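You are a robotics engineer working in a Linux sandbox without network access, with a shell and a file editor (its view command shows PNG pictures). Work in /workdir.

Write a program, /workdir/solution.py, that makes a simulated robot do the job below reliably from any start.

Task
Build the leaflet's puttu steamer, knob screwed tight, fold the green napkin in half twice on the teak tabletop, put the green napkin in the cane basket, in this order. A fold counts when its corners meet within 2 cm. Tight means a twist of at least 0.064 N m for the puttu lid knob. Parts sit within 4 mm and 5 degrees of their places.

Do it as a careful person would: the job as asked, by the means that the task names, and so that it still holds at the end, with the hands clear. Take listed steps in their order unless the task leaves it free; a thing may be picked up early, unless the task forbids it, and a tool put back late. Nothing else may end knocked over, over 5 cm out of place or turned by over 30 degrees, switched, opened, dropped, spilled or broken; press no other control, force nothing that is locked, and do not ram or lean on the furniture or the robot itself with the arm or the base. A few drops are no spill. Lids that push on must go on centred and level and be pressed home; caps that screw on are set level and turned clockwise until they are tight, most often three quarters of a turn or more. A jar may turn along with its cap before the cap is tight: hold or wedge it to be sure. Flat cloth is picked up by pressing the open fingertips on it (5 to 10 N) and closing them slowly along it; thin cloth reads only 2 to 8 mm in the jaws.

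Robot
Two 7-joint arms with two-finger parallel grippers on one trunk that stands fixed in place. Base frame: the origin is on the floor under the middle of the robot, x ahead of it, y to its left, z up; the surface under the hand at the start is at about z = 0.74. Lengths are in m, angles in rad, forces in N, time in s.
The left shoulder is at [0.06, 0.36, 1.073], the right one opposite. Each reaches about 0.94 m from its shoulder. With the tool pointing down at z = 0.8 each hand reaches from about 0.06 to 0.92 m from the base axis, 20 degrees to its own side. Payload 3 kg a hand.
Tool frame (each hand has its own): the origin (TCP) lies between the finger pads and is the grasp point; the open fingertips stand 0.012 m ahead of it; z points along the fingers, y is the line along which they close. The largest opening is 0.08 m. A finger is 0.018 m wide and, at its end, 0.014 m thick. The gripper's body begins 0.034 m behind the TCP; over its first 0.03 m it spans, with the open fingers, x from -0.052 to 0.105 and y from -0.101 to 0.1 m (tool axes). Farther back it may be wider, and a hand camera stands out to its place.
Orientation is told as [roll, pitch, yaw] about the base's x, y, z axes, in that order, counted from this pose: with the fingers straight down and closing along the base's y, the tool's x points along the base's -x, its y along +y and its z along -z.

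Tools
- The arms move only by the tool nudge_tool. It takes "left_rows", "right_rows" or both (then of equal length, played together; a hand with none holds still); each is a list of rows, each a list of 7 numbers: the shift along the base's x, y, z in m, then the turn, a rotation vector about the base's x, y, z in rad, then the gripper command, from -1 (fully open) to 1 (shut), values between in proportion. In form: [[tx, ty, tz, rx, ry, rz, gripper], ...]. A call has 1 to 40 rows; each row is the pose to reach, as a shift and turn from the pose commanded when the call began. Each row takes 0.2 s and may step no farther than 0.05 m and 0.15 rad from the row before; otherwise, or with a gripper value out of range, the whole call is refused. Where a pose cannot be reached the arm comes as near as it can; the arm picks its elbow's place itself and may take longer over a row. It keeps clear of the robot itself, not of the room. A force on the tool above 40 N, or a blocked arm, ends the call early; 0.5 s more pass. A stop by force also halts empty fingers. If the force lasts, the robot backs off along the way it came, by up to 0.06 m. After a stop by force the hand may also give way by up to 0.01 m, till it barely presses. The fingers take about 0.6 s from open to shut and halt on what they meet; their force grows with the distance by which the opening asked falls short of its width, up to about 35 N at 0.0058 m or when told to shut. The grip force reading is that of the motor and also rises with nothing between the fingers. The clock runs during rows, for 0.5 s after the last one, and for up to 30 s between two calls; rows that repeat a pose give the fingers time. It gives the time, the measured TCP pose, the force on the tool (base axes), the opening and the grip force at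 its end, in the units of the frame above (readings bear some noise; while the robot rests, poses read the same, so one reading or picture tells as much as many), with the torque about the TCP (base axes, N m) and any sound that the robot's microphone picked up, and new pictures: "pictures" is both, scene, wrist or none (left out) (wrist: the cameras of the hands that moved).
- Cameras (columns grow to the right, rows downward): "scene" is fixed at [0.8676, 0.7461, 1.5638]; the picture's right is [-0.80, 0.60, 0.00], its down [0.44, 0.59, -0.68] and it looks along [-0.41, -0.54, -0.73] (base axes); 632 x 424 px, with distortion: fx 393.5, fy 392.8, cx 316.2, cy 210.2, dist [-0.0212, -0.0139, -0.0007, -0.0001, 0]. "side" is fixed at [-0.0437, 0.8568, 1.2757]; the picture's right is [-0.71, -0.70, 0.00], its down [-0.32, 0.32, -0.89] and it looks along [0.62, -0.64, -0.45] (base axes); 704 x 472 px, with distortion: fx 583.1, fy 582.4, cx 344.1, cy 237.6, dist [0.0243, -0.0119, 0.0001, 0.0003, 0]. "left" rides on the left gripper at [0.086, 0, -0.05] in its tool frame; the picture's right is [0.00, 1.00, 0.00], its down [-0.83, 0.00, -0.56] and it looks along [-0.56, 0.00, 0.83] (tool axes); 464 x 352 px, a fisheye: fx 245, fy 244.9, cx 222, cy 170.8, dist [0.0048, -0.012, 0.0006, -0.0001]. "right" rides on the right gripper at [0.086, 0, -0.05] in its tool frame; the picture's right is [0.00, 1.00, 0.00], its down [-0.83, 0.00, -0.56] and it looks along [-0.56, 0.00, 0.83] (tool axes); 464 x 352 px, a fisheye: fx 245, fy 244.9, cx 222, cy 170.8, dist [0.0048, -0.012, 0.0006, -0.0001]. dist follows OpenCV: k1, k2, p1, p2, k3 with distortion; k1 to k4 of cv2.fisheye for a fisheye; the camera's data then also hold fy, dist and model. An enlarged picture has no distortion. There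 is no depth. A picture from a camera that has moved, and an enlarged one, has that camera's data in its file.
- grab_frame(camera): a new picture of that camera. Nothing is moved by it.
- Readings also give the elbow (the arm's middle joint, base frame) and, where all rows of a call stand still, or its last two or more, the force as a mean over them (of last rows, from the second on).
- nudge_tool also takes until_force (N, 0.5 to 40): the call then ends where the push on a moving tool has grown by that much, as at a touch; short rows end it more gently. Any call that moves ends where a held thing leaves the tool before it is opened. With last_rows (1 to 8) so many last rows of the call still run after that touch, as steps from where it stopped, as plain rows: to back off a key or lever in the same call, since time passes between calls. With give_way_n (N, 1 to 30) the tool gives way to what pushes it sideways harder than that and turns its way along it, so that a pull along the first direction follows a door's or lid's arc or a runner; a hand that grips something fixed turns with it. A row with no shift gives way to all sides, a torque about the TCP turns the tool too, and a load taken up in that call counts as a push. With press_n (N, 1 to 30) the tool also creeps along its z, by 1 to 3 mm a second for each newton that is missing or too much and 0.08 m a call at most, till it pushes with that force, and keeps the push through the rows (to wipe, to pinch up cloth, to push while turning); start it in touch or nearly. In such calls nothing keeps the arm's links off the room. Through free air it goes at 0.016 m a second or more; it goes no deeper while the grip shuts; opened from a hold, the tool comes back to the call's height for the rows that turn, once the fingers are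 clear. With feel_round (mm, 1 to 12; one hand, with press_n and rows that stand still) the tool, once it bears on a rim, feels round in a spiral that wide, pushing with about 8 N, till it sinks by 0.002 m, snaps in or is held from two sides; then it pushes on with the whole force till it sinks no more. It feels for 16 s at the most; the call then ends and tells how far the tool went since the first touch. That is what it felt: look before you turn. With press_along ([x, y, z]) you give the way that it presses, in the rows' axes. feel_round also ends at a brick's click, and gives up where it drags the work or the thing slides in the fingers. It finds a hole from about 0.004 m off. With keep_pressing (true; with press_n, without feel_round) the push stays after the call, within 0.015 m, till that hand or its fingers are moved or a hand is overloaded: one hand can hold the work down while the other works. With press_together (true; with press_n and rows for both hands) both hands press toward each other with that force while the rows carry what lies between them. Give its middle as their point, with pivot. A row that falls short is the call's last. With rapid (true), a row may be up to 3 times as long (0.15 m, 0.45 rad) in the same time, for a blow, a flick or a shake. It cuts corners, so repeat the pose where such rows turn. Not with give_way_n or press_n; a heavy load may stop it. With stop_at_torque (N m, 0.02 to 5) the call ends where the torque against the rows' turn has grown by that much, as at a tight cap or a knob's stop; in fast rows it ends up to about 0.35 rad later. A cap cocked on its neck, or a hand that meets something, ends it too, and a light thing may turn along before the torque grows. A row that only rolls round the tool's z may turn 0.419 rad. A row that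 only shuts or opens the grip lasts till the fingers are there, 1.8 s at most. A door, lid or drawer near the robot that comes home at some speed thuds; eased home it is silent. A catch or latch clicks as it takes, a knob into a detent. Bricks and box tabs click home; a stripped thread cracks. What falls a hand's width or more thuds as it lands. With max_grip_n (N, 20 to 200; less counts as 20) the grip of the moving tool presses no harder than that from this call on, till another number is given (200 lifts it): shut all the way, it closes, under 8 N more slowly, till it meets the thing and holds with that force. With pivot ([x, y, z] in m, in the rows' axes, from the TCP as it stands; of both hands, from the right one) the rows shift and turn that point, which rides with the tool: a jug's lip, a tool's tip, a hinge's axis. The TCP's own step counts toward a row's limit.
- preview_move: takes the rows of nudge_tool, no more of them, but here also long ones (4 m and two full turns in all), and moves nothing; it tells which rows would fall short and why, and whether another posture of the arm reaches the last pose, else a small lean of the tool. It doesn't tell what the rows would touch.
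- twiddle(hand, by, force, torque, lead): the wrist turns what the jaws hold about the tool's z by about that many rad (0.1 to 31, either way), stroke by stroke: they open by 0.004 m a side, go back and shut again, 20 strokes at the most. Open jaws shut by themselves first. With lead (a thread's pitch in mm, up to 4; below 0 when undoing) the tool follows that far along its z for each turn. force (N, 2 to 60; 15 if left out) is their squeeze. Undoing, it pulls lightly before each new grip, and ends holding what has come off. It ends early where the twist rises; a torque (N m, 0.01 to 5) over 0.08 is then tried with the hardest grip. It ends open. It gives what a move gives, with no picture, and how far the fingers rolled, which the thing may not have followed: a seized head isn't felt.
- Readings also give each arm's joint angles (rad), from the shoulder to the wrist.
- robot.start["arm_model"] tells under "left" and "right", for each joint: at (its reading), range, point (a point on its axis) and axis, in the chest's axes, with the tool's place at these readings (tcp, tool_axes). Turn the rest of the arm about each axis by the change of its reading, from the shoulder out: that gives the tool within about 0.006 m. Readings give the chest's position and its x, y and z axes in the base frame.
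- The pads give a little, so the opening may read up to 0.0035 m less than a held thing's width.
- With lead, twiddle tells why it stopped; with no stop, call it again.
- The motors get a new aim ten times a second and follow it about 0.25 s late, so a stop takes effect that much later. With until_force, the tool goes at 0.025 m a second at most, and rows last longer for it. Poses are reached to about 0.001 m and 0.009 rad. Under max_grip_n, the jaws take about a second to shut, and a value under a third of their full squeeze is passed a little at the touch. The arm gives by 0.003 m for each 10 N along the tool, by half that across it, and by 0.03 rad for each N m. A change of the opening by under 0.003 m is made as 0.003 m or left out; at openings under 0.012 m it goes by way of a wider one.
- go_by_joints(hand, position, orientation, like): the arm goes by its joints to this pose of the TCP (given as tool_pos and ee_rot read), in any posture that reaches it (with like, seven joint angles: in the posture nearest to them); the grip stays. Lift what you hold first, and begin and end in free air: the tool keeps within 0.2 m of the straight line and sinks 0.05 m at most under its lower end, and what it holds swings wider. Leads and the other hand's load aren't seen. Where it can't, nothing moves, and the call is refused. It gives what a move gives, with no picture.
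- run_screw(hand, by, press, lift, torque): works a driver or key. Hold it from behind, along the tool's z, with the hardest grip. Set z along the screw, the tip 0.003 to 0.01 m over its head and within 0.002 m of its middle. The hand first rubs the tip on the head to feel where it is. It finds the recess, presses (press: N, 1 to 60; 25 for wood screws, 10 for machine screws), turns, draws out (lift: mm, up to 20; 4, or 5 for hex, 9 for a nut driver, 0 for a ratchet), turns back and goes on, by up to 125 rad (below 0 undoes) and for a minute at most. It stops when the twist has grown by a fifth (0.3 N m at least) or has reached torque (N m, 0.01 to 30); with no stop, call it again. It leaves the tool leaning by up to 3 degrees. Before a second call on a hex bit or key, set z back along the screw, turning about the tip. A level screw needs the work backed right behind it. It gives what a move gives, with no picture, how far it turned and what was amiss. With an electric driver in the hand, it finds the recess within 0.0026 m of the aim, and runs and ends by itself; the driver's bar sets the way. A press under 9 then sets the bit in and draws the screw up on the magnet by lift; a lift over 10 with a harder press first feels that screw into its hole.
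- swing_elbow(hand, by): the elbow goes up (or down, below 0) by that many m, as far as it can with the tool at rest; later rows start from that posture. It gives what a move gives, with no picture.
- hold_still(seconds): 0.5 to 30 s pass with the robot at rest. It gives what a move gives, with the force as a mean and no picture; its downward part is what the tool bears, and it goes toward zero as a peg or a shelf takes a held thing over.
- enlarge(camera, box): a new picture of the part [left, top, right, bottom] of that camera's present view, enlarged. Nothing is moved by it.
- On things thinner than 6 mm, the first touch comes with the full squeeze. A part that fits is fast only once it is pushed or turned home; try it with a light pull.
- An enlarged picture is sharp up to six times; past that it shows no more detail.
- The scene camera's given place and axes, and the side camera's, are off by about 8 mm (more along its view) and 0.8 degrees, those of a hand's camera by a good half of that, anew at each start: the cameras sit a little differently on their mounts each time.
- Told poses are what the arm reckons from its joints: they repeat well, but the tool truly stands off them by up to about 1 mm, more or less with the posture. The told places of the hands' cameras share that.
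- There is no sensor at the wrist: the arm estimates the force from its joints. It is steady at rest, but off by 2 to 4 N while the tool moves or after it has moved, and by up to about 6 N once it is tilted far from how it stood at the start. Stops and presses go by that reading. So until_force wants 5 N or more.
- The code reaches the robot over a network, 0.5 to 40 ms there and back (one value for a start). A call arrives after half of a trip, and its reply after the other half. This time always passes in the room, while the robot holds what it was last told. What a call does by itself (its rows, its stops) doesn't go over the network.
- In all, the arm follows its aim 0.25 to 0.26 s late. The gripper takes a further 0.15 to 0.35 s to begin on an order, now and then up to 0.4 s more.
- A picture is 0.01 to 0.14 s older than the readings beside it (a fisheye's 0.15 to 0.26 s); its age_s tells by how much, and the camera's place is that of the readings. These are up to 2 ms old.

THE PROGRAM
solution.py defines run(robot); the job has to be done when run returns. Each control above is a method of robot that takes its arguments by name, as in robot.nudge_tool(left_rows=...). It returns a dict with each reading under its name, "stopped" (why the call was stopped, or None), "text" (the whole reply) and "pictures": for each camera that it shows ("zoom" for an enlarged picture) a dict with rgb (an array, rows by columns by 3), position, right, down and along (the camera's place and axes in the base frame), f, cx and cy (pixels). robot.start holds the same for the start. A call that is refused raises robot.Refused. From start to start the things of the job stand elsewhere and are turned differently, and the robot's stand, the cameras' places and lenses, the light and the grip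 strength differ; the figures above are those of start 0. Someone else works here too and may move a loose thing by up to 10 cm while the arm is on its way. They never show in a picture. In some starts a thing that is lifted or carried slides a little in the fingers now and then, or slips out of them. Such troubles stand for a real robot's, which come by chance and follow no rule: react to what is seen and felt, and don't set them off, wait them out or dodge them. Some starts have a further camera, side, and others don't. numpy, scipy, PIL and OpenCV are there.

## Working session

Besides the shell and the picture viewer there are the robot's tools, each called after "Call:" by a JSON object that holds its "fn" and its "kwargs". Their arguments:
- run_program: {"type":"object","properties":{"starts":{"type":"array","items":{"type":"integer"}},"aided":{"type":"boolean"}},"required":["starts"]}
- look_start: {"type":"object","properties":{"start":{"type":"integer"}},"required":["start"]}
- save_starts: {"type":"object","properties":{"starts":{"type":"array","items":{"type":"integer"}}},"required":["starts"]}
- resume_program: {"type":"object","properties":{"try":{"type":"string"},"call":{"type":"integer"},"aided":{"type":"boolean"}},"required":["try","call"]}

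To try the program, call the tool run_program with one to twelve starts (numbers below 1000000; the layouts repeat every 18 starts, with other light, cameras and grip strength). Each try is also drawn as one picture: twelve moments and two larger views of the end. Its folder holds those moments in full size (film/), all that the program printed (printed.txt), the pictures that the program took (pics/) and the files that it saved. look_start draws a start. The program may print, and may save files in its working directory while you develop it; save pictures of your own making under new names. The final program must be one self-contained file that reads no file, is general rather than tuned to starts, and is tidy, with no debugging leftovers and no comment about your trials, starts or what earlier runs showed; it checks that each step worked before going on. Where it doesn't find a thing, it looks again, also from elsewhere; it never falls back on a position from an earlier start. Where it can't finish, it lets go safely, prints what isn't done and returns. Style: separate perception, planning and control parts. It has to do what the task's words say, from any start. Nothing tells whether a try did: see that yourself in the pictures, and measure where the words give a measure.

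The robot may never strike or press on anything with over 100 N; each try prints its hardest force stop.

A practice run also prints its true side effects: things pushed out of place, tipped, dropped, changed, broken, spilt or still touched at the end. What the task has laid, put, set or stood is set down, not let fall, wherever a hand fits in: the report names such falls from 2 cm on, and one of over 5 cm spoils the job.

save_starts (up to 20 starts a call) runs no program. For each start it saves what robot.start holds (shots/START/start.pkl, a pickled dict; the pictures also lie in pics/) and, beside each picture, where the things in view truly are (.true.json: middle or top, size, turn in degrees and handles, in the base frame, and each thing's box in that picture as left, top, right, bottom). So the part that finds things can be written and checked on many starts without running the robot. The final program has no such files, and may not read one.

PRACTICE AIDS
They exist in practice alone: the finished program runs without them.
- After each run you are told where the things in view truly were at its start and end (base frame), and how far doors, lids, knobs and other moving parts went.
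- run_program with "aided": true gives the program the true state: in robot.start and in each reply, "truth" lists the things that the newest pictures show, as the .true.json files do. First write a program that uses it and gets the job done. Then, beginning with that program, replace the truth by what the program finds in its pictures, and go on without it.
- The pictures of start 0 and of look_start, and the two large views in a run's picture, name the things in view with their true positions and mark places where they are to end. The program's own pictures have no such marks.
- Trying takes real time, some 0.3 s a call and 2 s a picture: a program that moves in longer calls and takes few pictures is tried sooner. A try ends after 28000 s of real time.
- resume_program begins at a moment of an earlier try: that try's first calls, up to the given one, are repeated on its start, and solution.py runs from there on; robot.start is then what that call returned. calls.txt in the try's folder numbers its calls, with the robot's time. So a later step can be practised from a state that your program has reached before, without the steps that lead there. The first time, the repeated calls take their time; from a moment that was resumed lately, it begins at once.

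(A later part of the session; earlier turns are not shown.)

```bash
cd /workdir; cat src/47_spreading.py src/30_napkin.py
```

```text
# ---------------------------------------------------------------------------
# Planning: spreading the napkin
# ---------------------------------------------------------------------------

HEM_INSET, OVERHANG = 0.013, 0.05
HEM_HANG_LENGTH = NAPKIN_SIDE - 0.025
FLAT_ENOUGH, WIDEST_FLAP, STROKE_HEIGHT = 0.011, 0.06, 0.0035


def outline_hangs(napkin):
    """Hangs from pairs of points near the outline, the most promising first.

    The best pair lies on one hem, far apart and clear of the corners, which keep a crease where they are pinched.
    """
    step = 8
    hem = napkin.hem
    near_hem = ndimage.uniform_filter1d(ndimage.maximum_filter1d(hem * 1.0, 11, mode="wrap"), 21, mode="wrap")[::step]
    points = (napkin.outline + HEM_INSET * np.cross(UP, napkin.tangents))[::step]
    corners = np.array([tip.p for tip in napkin.tips if tip.may_be_corner] + [UP])
    to_corner = norm(points[:, None] - corners).min(axis=1)
    worth = 0.4 * near_hem - 30 * (OVERHANG - 0.008 - to_corner).clip(0)
    cloth = napkin.plan.grid[napkin.mask][::97]
    found = []
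    for i, j in itertools.permutations(range(len(points)), 2):
        span, steps = norm(points[j] - points[i]), (j - i) * step % len(hem)
        if not NARROWEST_SPAN < span < WIDEST_SPAN - 0.05:
            continue
        behind = np.mean(np.cross(points[j] - points[i], cloth - points[i])[:, 2] > 0)
        straight = steps * OUTLINE_STEP < 1.15 * span
        along_hem = straight * np.take(hem, i * step + np.arange(steps), mode="wrap").mean()
        if behind > 0.3:
            width = min(span + 0.18, NAPKIN_SIDE) if along_hem > 0.5 else NAPKIN_SIDE
            overhangs = np.minimum(to_corner[[j, i]], 0.12)
            slack = 0.04 if along_hem > 0.5 else WIDEST_SPAN - span
            found.append((worth[i] + worth[j] + along_hem * np.interp(span, (0.11, 0.2), (0, 1)) + 3 * min(span, 0.26) + 0.6 * behind,
                          hang_between(points[j], points[i], HEM_HANG_LENGTH, width, slack=slack, offset=(overhangs[0] - overhangs[1]) / 2)))
    return [hang for _, hang in sorted(found, key=lambda entry: -entry[0])]


def tip_hangs(napkin):
    """Hangs from one point that sticks out, the farthest first."""
    tips = sorted(napkin.tips, key=lambda tip: -norm(tip.p - napkin.middle))
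    return [Hang(frame(at_height(tip.p + 0.03 * tip.inward, TABLE), heading(-tip.inward) + angle), 0.0, 0.42, 0.22)
            for angle in (0, np.pi / 2) for tip in tips]


def hem_hangs(sheet):
    """Hangs from the hems of a spread napkin whose faults lie underneath, the most promising first.

    A flipped lay brings the faults to the top, where they can be stroked out; any other can only open those that trail.
    """
    faults = sheet.gaps > FLAT_ENOUGH
    found = []
    for k, (start, end) in enumerate(HEMS[:, [0, -1]]):
        outward, onward = unit(start + end), unit(end - start)
        for overhangs in itertools.product(OVERHANG + vec(0, 0.02, 0.04), repeat=2):
            ends = np.array([end - overhangs[0] * onward, start + overhangs[1] * onward])
            on_flaps = (sheet.shortfall(ends + np.outer((0.012, -0.012), onward)) - 0.008).clip(0, 0.012).sum()
            ends -= np.outer(HEM_INSET + sheet.shortfall(ends), outward)
            hang = hang_between(*sheet.place(ends), HEM_HANG_LENGTH, NAPKIN_SIDE, offset=(overhangs[0] - overhangs[1]) / 2)
            worth = -60 * on_flaps - 10 * sum(overhangs) - 0.3 * abs(hang.edge.R[1, 0])
            found += [(worth + faults[k - 2].sum() / max(faults.sum(), 1), hang), (worth + (0.9 if faults.any() else -0.3), hang.reversed())]
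    return [hang for _, hang in sorted(found, key=lambda entry: -entry[0])]


def takeable(space, hangs, shunned, count):
    """So many of the hangs, unlike each other and the shunned ones, as the hands can pinch."""
    chosen = []
    for start in range(0, min(len(hangs), 900), 150):
        batch = hangs[start:start + 150]
        for hang, ease in zip(batch, best_pick_eases(space, batch)):
            is_new = all(hang.apart(known) > 0.035 or hang.flipped != known.flipped for known in chosen)
            if ease > 0.15 and is_new and all(hang.apart(known) > 0.06 for known in shunned):
                chosen.append(hang)
                if len(chosen) == count:
                    return chosen
    return chosen


def plan_relaying(space, hangs, plough_only=False):
    """The first of the hangs that can be laid out, with its trailing hem and a midline where they can be taken next."""
    room = space.room

    def lays(hang):
        plain = table_lays(room, hang, 0.03, False)
        return plain * (not plough_only) + ploughing(room, hang, plain, 1.0 if hang.is_hem else 0.3)

    def sequel(hang, options):
        def ease(ahead, aside, angle, **details):
            lines = [replace(hang, edge=lay.end @ frame(vec(ahead, aside, 0), angle), **details) for lay in options]
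            return best_pick_eases(space, lines).clip(0, 0.4) / 0.4

        merits = 2 * ease(0.025 - hang.length, hang.offset, np.pi, span=0.24)
        if hang.flipped:
            merits += sum(0.5 * ease(way, 0, 0, dip=hang.rake, opening=PARTING) for way in (0.035, 0.055))
        if hang.is_hem:
            across, lengthwise = (ease(-hang.length / 2, hang.offset, angle, span=NAPKIN_SIDE - 0.045) for angle in (0, np.pi / 2))
            merits += 2 * np.maximum(across, lengthwise) + lengthwise
        return merits

    return first_feasible(space, hangs, lays, sequel)


def plan_spreading(space, napkin, shunned):
    hangs = takeable(space, outline_hangs(napkin), shunned, 8) + takeable(space, tip_hangs(napkin), shunned, 6)
    return plan_relaying(space, [way for hang in hangs for way in (hang, hang.reversed())[::-1 if hang.is_hem else 1]])


def plan_smoothing(space, sheet, shunned):
    hangs = takeable(space, hem_hangs(sheet), shunned, 10)
    return plan_relaying(space, hangs, plough_only=True) or plan_relaying(space, hangs)


def stroke_lines(sheet):
    """The lines (from, to) along which a finger can push open what is turned over at the napkin's rim."""
    lines = []
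    for point in HEMS[:, :-1].reshape(-1, 2):
        outward = unit(np.trunc(point / (HALF - 0.001)))
        is_corner, lack = bool(outward.all()), sheet.lack(point)
        gap = norm(lack) * (lack @ outward > 0)
        if FLAT_ENOUGH + (-0.002 if is_corner else 0.002) < gap < WIDEST_FLAP:
            way = unit(lack * (gap > 0) + 0.008 * outward)
            lines.append(sheet.place(point - 0.005 * outward + np.outer((-0.03 - 2 * max(gap, 0.008), 0.016), way)))
    return lines


def plan_stroke(space, line, hover, last_hand=None):
    """The hand and the two ends of its path for a stroke just over the cloth, or None."""
    ahead, ranked = unit(line[1] - line[0]), []
    height = space.room.floor(np.linspace(*line, 5)[:, None] + ring(0.018, 0, 8)).max() + hover
    for hand, yaw, rake in itertools.product(HANDS, np.arange(8) * np.pi / 4, (0.0, RAKE)):
        tool = Pose(np.zeros(3), turn(rake * np.cross(ahead, UP)) @ pointing_down(heading(ahead) + yaw))
        tips = tool @ np.array(list(itertools.product((-0.009, 0.009), (-0.014, 0.014), (FINGERTIP,))))
        poses = [tool.shifted(at_height(point, height - tips[:, 2].min())) for point in np.linspace(*line, 3)]
        ease = space.path_ease({hand: poses}, 0.0)
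        if ease > 0.1:
            ranked.append((min(ease, 0.6) + 0.25 * (hand == last_hand) - 0.1 * abs(np.sin(2 * yaw)) - 0.2 * rake - 0.03 * tool.R[0, 0], hand, poses[::2]))
    return max(ranked, key=lambda entry: entry[0])[1:] if ranked else None


# ---------------------------------------------------------------------------
# Perception: the napkin
# ---------------------------------------------------------------------------

NAPKIN_SIDE = 0.36
HALF = NAPKIN_SIDE / 2
PLAID_STRIPE, PLAID_PERIOD = 0.011, 0.05
OUTLINE_STEP = 0.002
SQUARE = np.array([(1, -1), (1, 1), (-1, 1), (-1, -1)])
HEMS = HALF * np.linspace(np.roll(SQUARE, 1, axis=0), SQUARE, 6, axis=1)


@dataclass(frozen=True, eq=False)
class Tip:
    """A point of the outline that sticks out, the two edges that leave it, and how much it looks like a corner."""
    index: int
    p: np.ndarray
    edges: np.ndarray
    likeness: float

    @property
    def may_be_corner(self):
        return self.likeness > 0.5 or self.edges[0] @ self.edges[1] > 0

    @property
    def inward(self):
        return unit(self.edges.sum(axis=0))


def is_green(warmth, yellowness):
    return (yellowness > 0.35) & (warmth < 0.3)


def napkin_patch(plan):
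    green = plan.morph(plan.seen & is_green(plan.warmth, plan.yellowness), cv2.MORPH_OPEN, 0.003)
    body = largest_patch(plan.morph(green, cv2.MORPH_CLOSE, 0.021))
    if body.sum() * plan.step ** 2 < 0.004:
        raise StepFailed("the napkin is not in sight")
    return body


def rough_napkin(view):
    """Points round the napkin, wherever on the table the view shows it; none where it does not."""
    plan = whole_table(view)
    try:
        return plan.outline(napkin_patch(plan))[::10]
    except StepFailed:
        return np.empty((0, 3))


def green_share(view, points):
    colours = sample(view.colours, view.project(points))
    return np.mean(is_green(colours[:, WARMTH], colours[:, YELLOWNESS]))


def evenly_spaced(loop, spacing):
    loop = ndimage.gaussian_filter1d(loop, 1.0, axis=0, mode="wrap")
    loop = np.r_[loop, loop[:1]]
    along = np.r_[0, np.cumsum(norm(np.diff(loop, axis=0)))]
    return np.stack([np.interp(np.arange(0, along[-1], spacing), along, values) for values in loop.T], axis=1)


class Napkin:
    """The napkin as it lies; its outline runs anticlockwise."""

    def __init__(self, plan, front):
        self.plan = plan
        body = napkin_patch(plan)
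        cloth = plan.seen & (plan.warmth < LEAST_WARMTH) & plan.morph(body, cv2.MORPH_DILATE, 0.025) & (body | (plan.grid[..., 0] > front + 0.004))
        self.mask = largest_patch(plan.morph(cloth, cv2.MORPH_OPEN, 0.003) | body)
        self.share = self.mask.sum() * plan.step ** 2 / NAPKIN_SIDE ** 2
        self.whole = not (plan.morph(self.mask, cv2.MORPH_DILATE, 0.007) & ~np.pad(plan.seen[1:-1, 1:-1], 1)).any()
        self.stripes = np.clip(1.25 - 1.5 * plan.yellowness / np.percentile(plan.yellowness[body], 65), 0, 1) * self.mask
        self.outline = evenly_spaced(plan.outline(self.mask), OUTLINE_STEP)
        self.middle = plan.grid[self.mask].mean(axis=0)
        self.tangents = unit(np.roll(self.outline, -6, axis=0) - np.roll(self.outline, 6, axis=0))

    def run(self, index, steps):
        return np.take(self.outline, index + np.asarray(steps), axis=0, mode="wrap")

    def tips(self):
        ahead, behind = np.roll(self.outline, -12, axis=0) - self.outline, np.roll(self.outline, 12, axis=0) - self.outline
        sharpness = np.where(np.cross(ahead, behind)[:, 2] > 0, (unit(ahead) * unit(behind)).sum(axis=1), -1)
        peaks = (sharpness > -0.85) & (sharpness == ndimage.maximum_filter1d(sharpness, 17, mode="wrap"))
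        return [self.tip_at(i) for i in np.flatnonzero(peaks)]

    def tip_at(self, index):
        runs = [self.run(index, way * np.arange(3, 24)) for way in (1, -1)]
        edges = np.array([unit(run[-8:].mean(axis=0) - run[:8].mean(axis=0)) for run in runs])
        first, second = (run.mean(axis=0) for run in runs)
        meeting = first + edges[0] * np.linalg.lstsq(edges.T, second - first, rcond=None)[0][0]
        point = meeting if norm(meeting - self.outline[index]) < 0.006 else self.outline[index]
        return Tip(index, point, edges, self.corner_likeness(point, edges))

    def corner_likeness(self, point, edges):
        """How well the plaid at a tip matches that of a corner which lies flat (1 at best)."""
        u, v = np.meshgrid(*[np.arange(0.003, 0.056, 0.002)] * 2)
        patch = point + u[..., None] * edges[0] + v[..., None] * edges[1]
        stripes, inside = self.plan.at(self.stripes, patch), self.plan.at(self.mask, patch)
        best = 0.0
        for first, second in itertools.product(np.arange(0.021, 0.039, 0.002), repeat=2):
            pattern = np.maximum(np.abs(u - first) < PLAID_STRIPE / 2, np.abs(v - second) < PLAID_STRIPE / 2)
            best = max(best, np.corrcoef(pattern.ravel(), stripes.ravel() + 1e-9 * u.ravel())[0, 1])
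        return best * inside.mean() * np.clip(2 - 2 * abs(edges[0] @ edges[1]) / 0.8, 0, 1)

    def hem(self):
        """For each point of the outline, whether a stripe keeps beside it as it does along a hem."""
        depths = np.arange(0.006, 0.056, 0.002)
        across = self.plan.at(self.stripes, self.outline[:, None] + depths[:, None] * np.cross(UP, self.tangents)[:, None])
        across = ndimage.median_filter(across, size=(17, 1), mode="wrap")
        likeness = np.array([across[:, np.abs(depths - margin) < 0.0035].mean(axis=1) - 2 * across[:, np.abs(depths - margin) > 0.009].mean(axis=1)
                             for margin in (0.022, 0.025, 0.032, 0.035)])
        steady = ndimage.grey_opening(likeness, size=(1, 23), mode="wrap").max(axis=0) > 0.3
        return ndimage.grey_closing(steady, size=13, mode="wrap")

    def is_folded(self, times):
        """Whether the outline is the rectangle that so many folds leave and, if there are any, no flap lies on top."""
        sides = bounding_rectangle(self.outline)[1]
        expected = vec(NAPKIN_SIDE if times < 2 else HALF, NAPKIN_SIDE if times < 1 else HALF)
        fits = self.share * NAPKIN_SIDE ** 2 > (0.88, 0.88, 0.8)[times] * sides.prod() and (sides > 0.87 * expected).all() and (sides < expected + 0.022).all()
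        return bool(fits and (times == 0 or Plaid(self).broken_share < 0.03))

    def corners_round(self, facing):
        """The corners of a folded napkin, anticlockwise; the first two end the side that faces the x of that frame."""
        middle = bounding_rectangle(self.outline)[0]
        middle = frame(middle.p, heading(facing.R[:, 0]) + wrap(4 * (heading(middle.R[:, 0]) - heading(facing.R[:, 0]))) / 4)
        corners = []
        for signs in SQUARE:
            local = (middle.inverse() @ self.outline)[:, :2] * signs
            depths = local.max(axis=0) - local
            beside = [(depths[:, 1 - axis] > 0.008) & (depths[:, 1 - axis] < 0.045) & (depths[:, axis] < 0.06) for axis in (0, 1)]
            corners.append([*(signs * [np.percentile(local[near, axis], 75) if near.any() else local[:, axis].max() for axis, near in enumerate(beside)]), 0])
        return middle @ np.array(corners)


class Plaid:
    """The stripes on the napkin's upper face. Cloth coordinates run along them from a crossing near the middle."""

    def __init__(self, napkin):
        plan, wave = napkin.plan, 2 * np.pi / PLAID_PERIOD
        points, weights = plan.grid[napkin.mask][::11], napkin.stripes[napkin.mask][::11]
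        angles = np.radians(np.arange(180))
        strength = np.abs((weights - weights.mean()) @ np.exp(1j * wave * points[:, :2] @ [np.cos(angles), np.sin(angles)]))
        self.napkin, self.frame = napkin, frame(napkin.middle, angles[np.argmax(strength[:90] + strength[90:])])
        self.steps = np.arange(-0.23, 0.23, 0.002)
        local = np.dstack([*np.meshgrid(self.steps, self.steps, indexing="ij"), np.zeros((len(self.steps),) * 2)])
        stripes = plan.at((napkin.stripes - 0.3).clip(0) * plan.morph(napkin.mask, cv2.MORPH_ERODE, 0.013), self.frame @ local)
        self.warp = np.zeros_like(local)
        for axis, along in enumerate(((1, 9), (9, 1))):
            phases = ndimage.gaussian_filter(ndimage.grey_opening(stripes, along) * np.exp(-1j * wave * local[..., axis]), 8, truncate=8)
            self.warp[..., axis] = (np.angle(phases.sum()) + np.angle(phases / phases.sum())) / wave

    def warp_at(self, local):
        cells = np.clip(np.round((local[..., :2] - self.steps[0]) / 0.002).astype(int), 0, len(self.steps) - 1)
        return self.warp[cells[..., 0], cells[..., 1]]

    def coordinates(self, points):
        local = self.frame.inverse() @ points
        return (local + self.warp_at(local))[..., :2]

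    def broken_share(self):
        """The share of the face where the pattern is broken, as by a flap that lies on top."""
        napkin, plan = self.napkin, self.napkin.plan
        local = self.frame.inverse() @ plan.grid
        warp = np.dstack([cv2.GaussianBlur(self.warp_at(local)[..., axis] * napkin.mask, (0, 0), 25) for axis in (0, 1)])
        coordinates = local[..., :2] + warp / (cv2.GaussianBlur(napkin.mask * 1.0, (0, 0), 25)[..., None] + 1e-9)
        off_stripe = np.abs((coordinates + PLAID_PERIOD / 2) % PLAID_PERIOD - PLAID_PERIOD / 2).min(axis=2)
        wrong = np.where(napkin.stripes > 0.5, off_stripe > 0.009, (off_stripe < 0.002) & (napkin.stripes < 0.3))
        return plan.morph(wrong & plan.morph(napkin.mask, cv2.MORPH_ERODE, 0.011), cv2.MORPH_OPEN, 0.003).sum() / napkin.mask.sum()


class Sheet(Plaid):
    """A napkin that lies about flat, measured by its plaid.

    `shortfall` tells, for points all round the hem, how much cloth is missing there because it is turned over or under.
    """

    def __init__(self, napkin):
        super().__init__(napkin)
        outline, middles = self.coordinates(napkin.outline), []
        for axis in (0, 1):
            reaches = vec(*(np.percentile(way * outline[way * outline[:, axis] > np.abs(outline[:, 1 - axis]), axis], 80) for way in (1, -1)))
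            middles.append(min((-0.005, 0.005), key=lambda shift: np.sqrt(np.abs(reaches - (HALF + shift, HALF - shift))).sum()))
        self.centre = np.array(middles)
        self.seen = cKDTree(outline - self.centre)

    def place(self, coordinates):
        """Where the cloth with these coordinates, counted from the napkin's middle, lies or would lie if it were flat."""
        local = np.insert(self.centre + coordinates, 2, 0.0, axis=-1)
        return self.frame @ (local - self.warp_at(local - self.warp_at(local)))

    def shortfall(self, coordinates):
        return self.seen.query(coordinates)[0]

    def lack(self, coordinates):
        """The way from the nearest point of the outline to these coordinates."""
        return coordinates - self.seen.data[self.seen.query(coordinates)[1]]

    def gaps(self):
        """The shortfalls along each of the four hems."""
        return self.shortfall(HEMS)
```

```bash
cd /workdir; cat tmp/48_classical.txt; cat tmp/c_common.py tmp/cl_short.py tmp/e_c4.py
```

```text
# ---------------------------------------------------------------------------
# Planning: folding the napkin and stowing it
# ---------------------------------------------------------------------------

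LOOP, LOOP_OPENING, LOOP_DIP = 0.042, 0.052, 0.04
IRON_HEIGHT = 0.005
LEANS = ((0.0, 0.15), (0.15, 0.0), (0.0, 0.3), (0.15, 0.15), (0.2, 0.3))


@dataclass(frozen=True)
class Fold:
    """How a fold is made.

    The edge is pinched by the insets from its ends, the end with the loose corners first, and put down beyond the opposite
    edge by the overshoot (ahead, toward that end), for the cloth creeps back. The leans are those that the left and the
    right tool may take. The edge is carried about along the base's axis of that number.
    """
    insets: tuple
    overshoot: tuple
    leans: tuple
    axis: int


FIRST_FOLD = Fold((OVERHANG, OVERHANG), (0.007, 0.0), ((0.0, 0.0),), 1)
SECOND_FOLD = Fold((0.026, 0.012), (0.005, 0.002), LEANS, 0)


def edge_hang(ends, middle, insets):
    """The hang from loops of all layers at an edge of the napkin."""
    width = norm(ends[1] - ends[0])
    across, span = unit(level(ends[1] - ends[0])), width - sum(insets)
    outward = np.cross(across, UP) * np.sign(np.cross(across, UP) @ (ends[0] - middle))
    edge = frame(at_height(ends[0] + across * (insets[0] + span / 2), TABLE), heading(outward))
    return Hang(along(edge, LOOP_OPENING / 2 - LOOP), span, HALF - 0.025, width, opening=LOOP_OPENING, dip=LOOP_DIP, pinned=True)


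@dataclass(frozen=True, eq=False)
class Turnover(Carry):
    """A fold made by carrying the held edge over onto the opposite one; the lay's end is where the pinches come down.

    First the napkin is drawn back by the lay's run, which brings a far edge within reach.
    """

    @property
    def start(self):
        return along(self.held, self.lay.run)

    @property
    def peel(self):
        """The paths that raise the pinched edge and leave the rest of the cloth where it is."""
        return self.hands([along(self.held, -0.004, 0.018), along(self.held, -0.022, 0.045)], self.hang.span)

    @property
    def vacated(self):
        """For each hand, points of the table that are bare once it has peeled a pinned edge off it."""
        x, y = (grid.ravel() for grid in np.meshgrid(np.linspace(0.004, 0.03, 14), np.linspace(-0.02, 0.02, 20)))
        spots = {hand: self.held @ np.c_[x, side * self.hang.span / 2 + y, 0 * x] for hand, side in self.sides.items()}
        return {hand: points[self.space.room.is_open_table(points, 0.005)] for hand, points in spots.items()}

    @property
    def hoist(self):
        return self.hands([along(self.start, -0.012, 0.03)] * bool(self.lay.run) + [along(self.start, -0.022, 0.045)], self.hang.span)

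    def descent(self, span):
        """An arch so low that the lying half is not pulled."""
        way = norm(self.lay.end.p - self.start.p)
        arch = [(0.045, 0.07), (0.09, 0.105), (way / 2, 0.125), (way - 0.075, 0.1), (way - 0.03, 0.06), (way - 0.005, 0.025), (way, 0.005)]
        edges = [self.start.blend(self.lay.end, gone / way).raised(height) for gone, height in arch]
        rising, falling = self.hands(edges[:2], span), self.hands(edges[2:], span, self.hang.rake)
        return {hand: rising[hand] + falling[hand] for hand in self.sides}

    @property
    def drawn_back(self):
        return replace(self.hang, edge=along(self.start, -0.012, 0.03), opening=0.0)

    @property
    def landing(self):
        return replace(self.hang, edge=self.lay.end.raised(0.005), opening=0.0, dip=self.hang.dip + self.hang.rake)

    @property
    def brush_end(self):
        """The hang of the hands once they have opened and brushed the loops out."""
        return replace(self.landing, edge=along(self.lay.end, -BRUSH - BRUSH_OPENING / 2), opening=BRUSH_OPENING)

    @property
    def fold(self):
        return self.start.blend(self.lay.end, 0.5)


def turnovers(space, fold, edges, drags):
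    """The ways to carry one of two opposite edges, each given by its ends, over onto the other."""
    hangs, options = [edge_hang(edge, edges.mean(axis=(0, 1)), fold.insets) for edge in edges], []
    for (hang, under), target in zip((hangs, hangs[::-1]), edges[::-1]):
        aside = np.sign(under.edge.R[:, 1] @ (target[0] - target[1])) * (fold.overshoot[1] + (under.span - hang.span) / 2)
        end = under.edge @ frame(vec(fold.overshoot[0] - LOOP_OPENING / 2, aside, 0), np.pi)
        for left, leans, rake, drag in itertools.product((1, -1), fold.leans, (0.0, RAKE), drags):
            if abs(hang.edge.R[fold.axis, 0]) > 0.8 and left * hang.edge.R[1, 1] > -0.3:
                options.append(Turnover(space, replace(hang, splays=leans[::left], rake=rake), {"left": left, "right": -left}, Lay(along(end, drag), drag)))
    return options


def turnover_merits(space, options):
    """For each turnover, how well it can be made: easy for the arms, with upright tools and no dragging."""
    room, eases = space.room, np.full(len(options), -1.0)
    lying = np.reshape([option.fold @ option.hang.footprint for option in options], (len(options), 81, 3))
    free = ~(room.on_board(lying, 0.005) | room.in_basket(lying, 0.005) | ~room.is_open_table(lying)).any(axis=1)
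    for left in (1, -1):
        chosen = np.flatnonzero(free * [option.sides["left"] == left for option in options])
        eases[chosen] = 1.0
        for stage, rate in (("hang", pick_eases), ("landing", hold_eases), ("brush_end", brush_eases), ("drawn_back", hold_eases)):
            if len(chosen):
                eases[chosen] = np.minimum(eases[chosen], rate(space, [getattr(options[i], stage) for i in chosen], {"left": left, "right": -left}))
                chosen = chosen[eases[chosen] > 0]
    costs = np.array([2 * sum(option.hang.splays) + option.hang.rake + 7 * option.lay.run for option in options])
    return np.where(eases > 0, 3 * eases.clip(None, 0.7) - costs, -np.inf)


def best_of_groups(space, groups):
    """For each group of turnovers, the best of their merits."""
    merits = np.split(turnover_merits(space, list(itertools.chain(*groups))), np.cumsum([len(group) for group in groups]))
    return np.array([part.max(initial=-np.inf) for part in merits[:-1]])


def first_fold_merits(space, options, drags):
    """As turnover_merits, with the second fold, dragged by so much at the most, counted in."""
    merits, strips = turnover_merits(space, options), {}
    for i in np.flatnonzero(np.isfinite(merits)):
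        strips.setdefault(options[i].fold.p.round(4).tobytes(), []).append(i)
    ends = np.array([[(-HALF, way * HALF, 0), (0, way * HALF, 0)] for way in (1, -1)])
    groups = [turnovers(space, replace(SECOND_FOLD, leans=LEANS[:3]), options[same[0]].fold @ ends, drags) for same in strips.values()]
    for same, merit in zip(strips.values(), best_of_groups(space, groups)):
        merits[same] += merit
    return merits


def sheet_turnovers(space, corners, drags):
    return [option for hems in ([[0, 1], [3, 2]], [[1, 2], [0, 3]]) for option in turnovers(space, FIRST_FOLD, corners[hems], drags)]


def best_turnover(space, options, merits):
    """The turnover of most merit whose whole way is free, or None."""
    for i in np.argsort(-merits)[:np.isfinite(merits).sum()]:
        hoist, descent = options[i].hoist, options[i].descent(options[i].hang.span)
        if space.path_ease({hand: hoist[hand] + descent[hand] for hand in HANDS}, 0.0) > 0:
            return options[i]
    return None


class FoldingSites:
    """Rates the places where the napkin may lie flat by how well it can be folded there."""

    def __init__(self, space):
        room = space.room
        self.places = np.array(list(itertools.product(room.front + np.arange(0.19, 0.3, 0.025), room.basket.p[1] + np.arange(0.29, 0.54, 0.02),
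                                                      (-0.26, -0.13, 0.0, 0.13, 0.26))))
        square = np.insert(HALF * SQUARE, 2, 0, axis=1)
        groups = [sheet_turnovers(space, frame(vec(x, y, TABLE), angle) @ square, (0.0,)) for x, y, angle in self.places]
        merits = np.split(first_fold_merits(space, list(itertools.chain(*groups)), (0.0, 0.06)), np.cumsum([len(group) for group in groups]))
        self.merits = np.array([part.max(initial=-2.0) for part in merits[:-1]])

    def rate(self, middles):
        """From 0 to 1 for each frame of the napkin's middle, allowing for the scatter of a lay."""
        off = np.array([(*middle.p[:2], wrap(4 * heading(middle.R[:, 0])) / 4) for middle in middles])[:, None] - self.places
        weights = np.exp(-0.5 * ((off / (0.016, 0.014, 0.08)) ** 2).sum(axis=2))
        return weights @ (self.merits + 2) / 6 / weights.sum(axis=1).clip(3.5)


def plan_first_fold(space, sheet, tolerance, least_merit):
    """The turnover of a hem that leaves the napkin on the teak where the second fold can be made.

    The hem that stays underneath has to be flat, for it cannot be put right afterwards.
    """
    options = sheet_turnovers(space, sheet.place(HALF * SQUARE), np.arange(0, 0.13, 0.02))
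    hems = sheet.place(HEMS[:, [0, -1]].mean(axis=1))
    over = np.array([np.argmax(hems @ option.hang.edge.R[:, 0]) for option in options], int)
    gaps = sheet.gaps.max(axis=1)
    flat = (gaps[over - 2] < tolerance) & (gaps[over] < tolerance + 0.006) & (gaps.max() < tolerance + 0.012)
    options = list(itertools.compress(options, flat))
    merits = first_fold_merits(space, options, (0.0, 0.06, 0.12))
    return best_turnover(space, options, np.where(merits > least_merit, merits - 100 * gaps[over[flat] - 2], -np.inf))


def plan_second_fold(space, napkin, first_fold, shunned):
    """The turnover of a napkin whose first fold faces the x of that frame; it brings the loose corners exactly together."""
    options = turnovers(space, SECOND_FOLD, napkin.corners_round(first_fold)[[[3, 0], [2, 1]]], np.arange(0, 0.17, 0.02))
    liking = [0.2 * option.hang.edge.R[0, 0] - 0.7 * sum(option.hang.apart(hang) < 0.06 for hang in shunned) for option in options]
    return best_turnover(space, options, turnover_merits(space, options) + liking)


def plan_ironing(space, napkin, folds):
    """The strokes that flatten the loose corners on top of the folded napkin."""
    corners = napkin.corners_round(folds[-1])[2:]
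    loose = corners if len(folds) == 1 else [min(corners, key=lambda corner: corner @ folds[0].R[:, 0])]
    strokes = []
    for corner in loose:
        outward = unit(folds[-1].R @ (np.sign((corner - napkin.middle) @ folds[-1].R) * (1, 1, 0)))
        options = (plan_stroke(space, corner + np.outer((-0.08, beyond), outward), IRON_HEIGHT) for beyond in (0.015, 0.0, -0.012))
        strokes += itertools.islice(filter(None, options), 1)
    return strokes


class Stowing(Lay):
    """A lay that lets the lower edge down outside the basket and draws it in over the rim, so that its layers trail flat."""

    def edges(self, length):
        stops = [(-0.02, length + 0.05), (-0.015, length + 0.012), (0.04, length - 0.005), (0.085, length - 0.04), (0.115, 0.085), (self.run - 0.02, 0.05)]
        return [along(self.end, x - self.run, z - TOUCH_HEIGHT) for x, z in [*stops, (self.run, 0.032), (self.run, TOUCH_HEIGHT + 0.004)]]


def plan_stowing(space, napkin, folds):
    """The carry that takes the napkin by loops at its second fold, away from the loose corners, and lays it squarely in the basket."""
    room, lays = space.room, []
    for quarter, skew, side in itertools.product(range(4), (-0.16, -0.08, 0, 0.08, 0.16), (-0.008, 0, 0.008)):
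        end = room.basket @ frame(np.zeros(3), quarter * np.pi / 2 + skew) @ frame(vec(0.05, side, 0), 0)
        lays.append(Stowing(end, 0.05 + BASKET.size[0] / 2, -5 * abs(skew) - 20 * abs(side)))
    ends = np.array(sorted(napkin.corners_round(folds[1])[:2], key=lambda corner: corner @ folds[0].R[:, 0]))
    hang = edge_hang(ends, napkin.middle, SECOND_FOLD.insets)
    return first_feasible(space, [replace(hang, splays=leans[::1 if hang.edge.R[0, 0] > 0 else -1]) for leans in LEANS], lambda _: lays)


SH={'n':0}
def corners(): return np.array(TRUTH['green napkin']['own_corners'])
def snap(g):
    g.call('grab_frame',camera='scene'); return corners()
mm=lambda x:np.round(1000*np.asarray(x)).astype(int).tolist()
def wrist(g,name,hands=HANDS,box=(110,90,340,350)):
    for h in hands: cv2.imwrite(name+h[0]+'.png',g.call('enlarge',camera=h,box=list(box))['pictures']['zoom']['rgb'][:,:,::-1])
def spread(c): return sorted(mm([norm(c[i]-c[j]) for i,j in itertools.combinations(range(4),2)]))
_look=Folder.look
def look(F):
    KEEP[0]=False; N=_look(F); SH['n']+=1; name=SH['name']='n%02d'%SH['n']; SH['N']=N; SH['view']=F.view; keep(name,F.view); extra=''
    c=corners() if 'green napkin' in TRUTH else None
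    if N.is_folded(0) and c is not None:
        S=Sheet(N); ideal=S.place(SQUARE*HALF); k=[int(np.argmin(norm(c-p))) for p in ideal]
        extra='sheet '+' '.join('%d:s%.0f/d%.0f/z%.0f'%(k[i],1000*s,1000*norm(level(c[k[i]]-ideal[i])),1000*(c[k[i],2]-F.room.floor(c[k[i]]))-1) for i,s in sorted(enumerate(S.shortfall(SQUARE*HALF)),key=lambda e:k[e[0]]))+' hems %s'%mm(S.gaps[:,1:-1].max(axis=1))
    elif F.folds and c is not None: extra='d %s z %s'%(spread(c),mm(c[:,2]-.741))
    cv2.imwrite(name+'.png',draw_nap(N,F.view,TRUTH))
    if F.folds: zoom_at(F.rig,name+'_s',N.middle,.24 if len(F.folds)<2 else .14)
    log('LOOK',name,'%.2f'%N.share,'f%d'%len(F.folds),int(N.is_folded(len(F.folds))),mm(bounding_rectangle(N.outline)[1]),extra,'#%d'%F.rig.ncall,'t%.0f'%F.rig.readings['time'],'real %.0f'%(time.time()-T0)); return N
Folder.look=look
_co=Folder.carry_out
def carry_out(F,C):
    name=SH['name']; H=C.hang; im=draw_nap(SH['N'],SH['view'],TRUTH,list(H.points)); D=lambda q:np.degrees(heading(q.R[:,0]))
    kind='turn' if isinstance(C,Turnover) else 'stow' if H.pinned else 'fold' if H.length<.2 else 'one' if not H.span else 'thru' if H.slack>.041 else 'hem'
    kind+='P'*C.lay.plough+'F'*H.flipped
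    log(' PLAN',kind,'span %.3f'%H.span,'%.0f>%.0f'%(D(H.edge),D(C.lay.end)),mm(C.lay.end.p[:2]-[F.room.front,0]),'run %.2f'%C.lay.run,'rake %.2f'%H.rake,H.splays or '',''.join(h[0] for h in C.sides))
    cv2.putText(im,'%s %.0f>%.0f'%(kind,D(H.edge),D(C.lay.end)),(90,im.shape[0]-8),0,.8,(255,255,255),2); cv2.imwrite(name+'.png',im)
    _co(F,C)
Folder.carry_out=carry_out
_stroke=Folder.open_flaps
def stroke(F,lines):
    im=draw_nap(SH['N'],SH['view'],TRUTH); I=lambda p:tuple(np.round(SH['N'].plan.cells(np.array(p))).astype(int)); ok=[]
    for l in lines:
        s=plan_stroke(F.pilot.space(),l,STROKE_HEIGHT,'left'); ok.append(s[0][0] if s else '-'); cv2.arrowedLine(im,I(l[0]),I(l[1]),(255,255,0) if s else (0,0,255),1)
    cv2.imwrite(SH['name']+'.png',im); log(' STROKE',''.join(ok)); _stroke(F,lines)
Folder.open_flaps=stroke
_iron=Folder.iron
def iron(F,N):
    s=plan_ironing(F.pilot.space(),N,F.folds); log(' IRON',s and (s[0][0],mm(norm(s[1][1].p-s[1][0].p)))); _iron(F,N)
Folder.iron=iron
_taut=Folder.draw_taut
def taut(s,c):
    r=_taut(s,c); log('  taut %.3f -> %.3f'%(c.hang.span,r)); return r
Folder.draw_taut=taut
_pinch=Folder.pinch
def pinch(s,c):
    try: _pinch(s,c)
    finally: log('  pinch',[s.rig.width(h) for h in c.sides],'z',[round(1000*float(s.rig.pose(h).p[2]-c.picks[h].p[2]),1) for h in c.sides],'#%d'%s.rig.ncall)
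Folder.pinch=pinch
_brush=Folder.brush_out
def brush(s,hands,ahead):
    p=s.rig.pose(hands[0]).p; _brush(s,hands,ahead); log('  brush %.3f open %.3f'%((s.rig.pose(hands[0]).p-p)@ahead,s.rig.opening[hands[0]]))
Folder.brush_out=brush
_share=green_share
def green_share(v,p):
    r=_share(v,p); log('  covered %.2f'%r); return r
def short_survey(P):
    R=P.room; o=P.overlook()
    V=P.look_round(R.board @ (BOARD.corners * (1.15, 1.5, 1)), 0.02, (0.42, 0.38, 0.46), (1.2, 1.35, 1.05), 3)
    board=fit({BOARD:R.board},[o]+V,(.012,.008,.005,.003,.002,.0015),mount=P.mount)[BOARD]
    vars(R).update(vars(find_room(o)), board=board, napkin=rough_napkin(o)); R.parts={S:tpose(S) for S in PARTS}
    log('mount',P.mount.error*1000,'front',R.front)
def move_pot(P):
    g=P.rig; R=P.room; L='left'; site=building_site(P.space()); S=P.space([POT]); pot=R.parts[POT]
    ys=ALL_ROUND; a=[Pose(pot.p+UP*.091,pointing_down(y)) for y in ys]; b=[Pose(site+UP*.091,pointing_down(y)) for y in ys]
    ea,eb=S.ease(L,a,.05)[0],S.ease(L,b,.05)[0]; i=np.argmax(np.minimum(ea,eb))
    g.jaws([L],.01); P.travel(L,a[i].raised(.06)); g.move(L,a[i],speed=.08); g.jaws([L],.03,.04,.05,.08)
    g.move(L,a[i].raised(.15)); g.move(L,b[i].raised(.15)); g.move(L,b[i].raised(.015)); g.follow({L:[b[i].raised(-.015)]},until_force=6)
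    g.jaws([L],.015); g.move(L,b[i].raised(.12)); g.jaws([L],.08)
    R.parts[POT]=Pose(site,np.eye(3))
def print(*a): log('PRINT',*a); builtins.print(*a)
KEEP=[False]
def seed(P): return int(os.getcwd().split('start')[-1])
@guarded
def run(P):
    short_survey(P); move_pot(P); F=Folder(P)
    for i in range(24):
        if time.time()-T0>(1750 if not F.folds else 2200): break
        try:
            if F.advance(): log('STOWED',spread(corners())); return
        except StepFailed as e: print(e)
    F.look()
```

```bash
cd /workdir; cat src/60_rig.py src/62_pilot.py src/90_main.py
```

```text
# ---------------------------------------------------------------------------
# Control: the robot's calls
# ---------------------------------------------------------------------------

ROW_TIME = 0.2
MAX_ROWS = 40
ARM_STIFFNESS = 4500


class Rig:
    """The robot with its latest readings, moved by absolute poses."""

    def __init__(self, robot):
        self.robot = robot
        self.readings = dict(robot.start)
        chest = Pose(np.array(self.readings["chest position"]), np.array(self.readings["chest axes"]).T)
        self.arms = {hand: ArmModel(robot.start["arm_model"][hand], chest) for hand in HANDS}
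        self.opening = {hand: FULL_OPENING if self.width(hand) > 0.02 else 0.0 for hand in HANDS}

    def call(self, control, **arguments):
        try:
            reply = getattr(self.robot, control)(**arguments)
        except self.robot.Refused as refusal:
            raise StepFailed(f"{control} was refused: {refusal}") from refusal
        self.readings.update(reply)
        return reply

    def pose(self, hand):
        axes = Rotation.from_euler("xyz", self.readings[hand + "_ee_rot"]).as_matrix() @ FINGERS_DOWN
        return Pose(np.array(self.readings[hand + "_tool_pos"]), axes)

    def joints(self, hand):
        return np.array(self.readings[hand + "_joint angles"])

    def width(self, hand):
        return self.readings[hand + "_grip_width"]

    def force(self, hand):
        return np.array(self.readings[hand + "_wrist_force"])

    def wait(self, seconds):
        self.call("hold_still", seconds=seconds)

    def play(self, steps, go_on=False, **options):
        """Play {hand: [(pose, opening), ...]} and give the last reply; with go_on, a loss of what is held does not end it."""
        total, done = len(next(iter(steps.values()))), 0
        while True:
            rows = {}
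            for hand, row_goals in steps.items():
                start = self.pose(hand)
                rows[hand] = np.array([np.r_[pose.p - start.p, turn_vector(pose.R @ start.R.T), 1 - 2 * opening / FULL_OPENING]
                                       for pose, opening in row_goals[done:done + MAX_ROWS]])
                if done and norm(rows[hand][0, :3]) > 0.045:
                    return self.play({hand: [(self.pose(hand).blend(goals[done][0], 0.5), goals[done][1]), *goals[done:]]
                                      for hand, goals in steps.items()}, go_on, **options)
            turned = np.max([norm(r[:, 3:6]) for r in rows.values()], axis=0)
            count = int(np.argmax(turned > 2.8)) or len(turned)
            reply = self.call("nudge_tool", **{hand + "_rows": r[:count].tolist() for hand, r in rows.items()}, **options)
            lost = go_on and re.search(r"row (\d+).*left the tool", reply["stopped"] or "")
            done += int(lost[1]) if lost else count
            for hand, row_goals in steps.items():
                self.opening[hand] = row_goals[done - 1][1]
            if lost:
                reply["stopped"] = None
            if done == total or reply["stopped"] or "out of reach" in reply["text"]:
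                return reply

    def follow(self, paths, speed=0.2, spin=0.6, rest=0, **options):
        """Take the hands through their waypoints {hand: [pose, ...]} together."""
        steps = {hand: [] for hand in paths}
        legs = {hand: list(itertools.pairwise([self.pose(hand), *path])) for hand, path in paths.items()}
        for leg in zip(*legs.values()):
            seconds = max(max(norm(b.p - a.p) / speed, norm(turn_vector(b.R @ a.R.T)) / spin) for a, b in leg)
            count = max(1, int(np.ceil(seconds / ROW_TIME - 0.1)))
            for hand, (a, b) in zip(paths, leg):
                steps[hand] += [(a.blend(b, (i + 1) / count), self.opening[hand]) for i in range(count)]
        return self.play({hand: rows + rows[-1:] * rest for hand, rows in steps.items()}, **options)

    def glide(self, paths, within=0.003, lever=0.06, **options):
        """As follow, but the hands have to arrive; a small miss is corrected. A miss in angle counts with the lever."""
        for _ in range(3):
            reply = self.follow(paths, **options)
            paths = {hand: path[-1:] for hand, path in paths.items()}
            miss = max(max(norm(self.pose(hand).p - goal.p), lever * norm(turn_vector(self.pose(hand).R @ goal.R.T)))
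                       for hand, (goal,) in paths.items())
            if reply["stopped"] or miss < within or "out of reach" in reply["text"]:
                break
        if reply["stopped"] or miss > 0.006:
            raise StepFailed(f"a hand did not get to its place ({reply['stopped'] or 'out of reach'})")

    def move(self, hand, *path, **options):
        return self.glide({hand: path}, **options)

    def swing(self, hand, pose):
        """Go to a pose in free air, by the joints where the arm has to change its posture."""
        joints, margin = (x[0] for x in self.arms[hand].solve([pose]))
        if margin < 0:
            raise StepFailed(f"the {hand} hand cannot reach {np.round(pose.p, 2)}")
        angles = Rotation.from_matrix(pose.R @ FINGERS_DOWN).as_euler("xyz")
        self.call("go_by_joints", hand=hand, position=pose.p.tolist(), orientation=angles.tolist(), like=joints.tolist())

    def loads(self, hands):
        return {hand: self.force(hand)[2] for hand in hands}

    def bear_down(self, unloaded, force, gap):
        """Press the fingertips, which stand over a surface by about the gap, on it till the loads {hand: load} have grown by that force."""
        for step in range(4):
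            missing = {hand: force - self.force(hand)[2] + idle for hand, idle in unloaded.items()}
            if max(map(abs, missing.values())) < 0.35 * force:
                return
            depths = {hand: np.clip(missing[hand] / ARM_STIFFNESS, -0.002, 0.002) + gap * (step == 0) for hand in missing}
            self.play({hand: [(self.pose(hand).raised(-depth), self.opening[hand])] for hand, depth in depths.items()}, go_on=True)

    def jaws(self, hands, *openings, **options):
        """Take the fingers of the hands through the openings."""
        return self.play({hand: [(self.pose(hand), opening) for opening in openings] for hand in hands}, go_on=True, **options)


# ---------------------------------------------------------------------------
# Control: moving about the room and looking
# ---------------------------------------------------------------------------

class Pilot:
    """Takes the hands from place to place and keeps the picture of the room."""

    def __init__(self, robot):
        self.rig, self.room, self.mount = Rig(robot), Room(), Mount()

    def space(self, without=()):
        return Space(self.rig.arms, self.room, without)

    def travel(self, hand, goal):
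        """Go to the goal, straight if it is near and the way is free, else over everything and down on it from above."""
        rig, space = self.rig, self.space()
        if space.is_short_way(hand, rig.pose(hand), goal, rig.joints(hand)):
            rig.move(hand, goal, spin=0.7)
            return
        up, over = space.route(hand, rig.pose(hand), goal, rig.opening[hand])
        if norm(up.p - rig.pose(hand).p) > 0.005:
            rig.follow({hand: [up]})
        try:
            rig.swing(hand, over)
        except StepFailed:
            rig.swing(hand, space.parked(hand))
            rig.swing(hand, over)
        if norm(goal.p - rig.pose(hand).p) > 0.004:
            rig.move(hand, goal)

    def park(self, hand):
        place = self.space().parked(hand)
        if norm(self.rig.pose(hand).p - place.p) > 0.05:
            self.travel(hand, place)

    def lens(self):
        return self.rig.call("grab_frame", camera=LOOKER)["pictures"][LOOKER]

    def glance(self, hand):
        """The whole picture of a hand's camera; that of the hand which does not look about is taken to show mostly teak."""
        rig = self.rig
        view = View(rig.call("grab_frame", camera=hand)["pictures"][hand], rig.pose(hand), rig.width(hand), self.mount)
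        if hand != LOOKER:
            view.mount = Mount(cast=colour_cast(view))
        return view

    def picture(self, points, margin):
        """A picture from the looking hand, enlarged round the points."""
        rig = self.rig
        tool, opening = rig.pose(LOOKER), rig.width(LOOKER)
        pixels = vec(self.lens["cx"], self.lens["cy"]) + self.lens["f"] * sight_angles(tool, points)
        border = self.lens["f"] * margin / norm(points.mean(axis=0) - tool @ CAMERA_MOUNT)
        box = np.array([pixels.min(axis=0) - border, pixels.max(axis=0) + border]).clip(0, self.lens["rgb"].shape[1::-1])
        return View(rig.call("enlarge", camera=LOOKER, box=box.astype(int).ravel().tolist())["pictures"]["zoom"], tool, opening, self.mount)

    def look(self, points, margin, distances, elevations, yaws=ALL_ROUND):
        self.park(other(LOOKER))
        self.travel(LOOKER, plan_look(self.space(), self.rig.joints(LOOKER), points, distances, elevations, yaws))
        self.rig.wait(0.5)
        return self.picture(points, margin)

    def look_round(self, points, margin, distances, elevations, count):
        """Pictures of the points from so many sides, as far apart as can be reached, so that the camera's errors cancel."""
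        views = [self.look(points, margin, distances, elevations)]
        for apart in (2.9, 2.3, 1.5, 1.5, 1.0)[2 * (count > 2):]:
            taken = np.array([heading(points.mean(axis=0) - view.told.p) for view in views])
            if len(views) < count:
                with contextlib.suppress(StepFailed):
                    views.append(self.look(points, margin, distances, elevations, ALL_ROUND[np.abs(wrap(ALL_ROUND[:, None] - taken)).min(axis=1) > apart]))
        return views

    def overviews(self):
        """Pictures of the whole table from high up."""
        self.park(other(LOOKER))
        for side in (0.2, 0.35, 0.05):
            self.travel(LOOKER, viewpoint(vec(0.56, side, TABLE), 0.58, np.pi, 1.5, 0.1))
            self.rig.wait(0.5)
            yield self.glance(LOOKER)

    def overlook(self):
        """Find the table and its furniture in one picture, and give that picture."""
        for view in self.overviews():
            try:
                self.mount.cast = colour_cast(view)
                vars(self.room).update(vars(find_room(view)))
                return view
            except StepFailed as trouble:
                print(f"Looking over the table: {trouble}.")
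        raise StepFailed("the table with the board and the basket cannot be made out")

    def survey(self):
        """Find everything, and with the board as a gauge the true place of the hand's camera."""
        room, overview = self.room, self.overlook()
        views = self.look_round(room.board @ (BOARD.corners * (1.15, 1.5, 1)), 0.02, (0.42, 0.38, 0.46), (1.2, 1.35, 1.05), 3)
        board = fit({BOARD: room.board}, [overview, *views], (0.012, 0.008, 0.005, 0.003, 0.002, 0.0015), mount=self.mount)[BOARD]
        vars(room).update(vars(find_room(overview)), board=board, napkin=rough_napkin(overview))
        for part in (POT, LID, NOZZLE, CUP, SIEVE, KNOB):
            pose = find_part(part, views, room)
            if pose is not None:
                room.parts[part] = pose
        room.parts = fit({BOARD: board, **room.parts}, [overview, *views], FINE, mount=self.mount)
        room.board = room.parts.pop(BOARD)
        for part in PARTS:
            if part not in room.parts:
                room.parts[part] = self.search(part)

    def search(self, part):
        """Look for a part ever farther from where it was last seen."""
        room = self.room
        first = room.parts[part].p if part in room.parts else room.board.p
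        middles = [first, *sorted((vec(room.front + 0.24, y, TABLE) for y in np.arange(-0.2, room.ends[1] - 0.1, 0.25)), key=lambda p: norm(p - first))]
        for middle, size in zip(middles, [0.15] + [0.24] * len(middles)):
            pose = find_part(part, self.look_round(middle + ring(size, 0, 8), 0.02, (0.38, 0.43, 0.33), (1.2, 1.35, 1.05), 2), room)
            if pose is not None:
                return pose
        raise StepFailed(f"the {part.name} is nowhere to be seen")

    def inspect(self, part, pose):
        """The part's pose as seen from close by, or None if it is not there."""
        middle = np.array([pose @ (UP * part.height / 2)])
        margin = 0.03 + (0.09 if part.handle else max(part.radius, part.height / 2))
        distances = 0.16 + part.height / 2 + vec(0, 0.03, 0.07, 0.12)
        views = self.look_round(middle, margin, distances, (1.15, 1.0, 1.3), 2)
        pose = find_part(part, views, self.room)
        if part is not KNOB or pose is None:
            return pose
        if right_way_up(pose, views) is None:
            yaws = heading(pose.axis) + np.add.outer((0, np.pi), (0, -0.25, 0.25, -0.45, 0.45)).ravel()
            views.append(self.look(middle, margin, distances, (0.65, 0.8), yaws))
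            pose = refine(part, pose, views)[0]
        return right_way_up(pose, views) or pose

    def locate(self, part):
        """Find the part, wherever it is now, and note its pose."""
        for attempt in range(3):
            if attempt or part not in self.room.parts:
                self.room.parts[part] = self.search(part)
            pose = self.inspect(part, self.room.parts[part])
            if pose is not None:
                self.room.parts[part] = pose
                return pose
        raise StepFailed(f"the {part.name} cannot be made out")


# ---------------------------------------------------------------------------
# The job
# ---------------------------------------------------------------------------

def run(robot):
    pilot = Pilot(robot)
    steps = {"find the things on the table": pilot.survey, "build the steamer": Builder(pilot).build,
             "fold the napkin and put it in the basket": Folder(pilot).fold_and_stow}
    try:
        for name, step in list(steps.items()):
            step()
            del steps[name]
        print("The steamer is built and the napkin lies folded in the basket.")
    except StepFailed as trouble:
        print(f"Giving up: {trouble}. Not done: {'; '.join(steps)}.")
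    finally:
        for hand in HANDS:
            with contextlib.suppress(StepFailed):
                pilot.park(hand)
```

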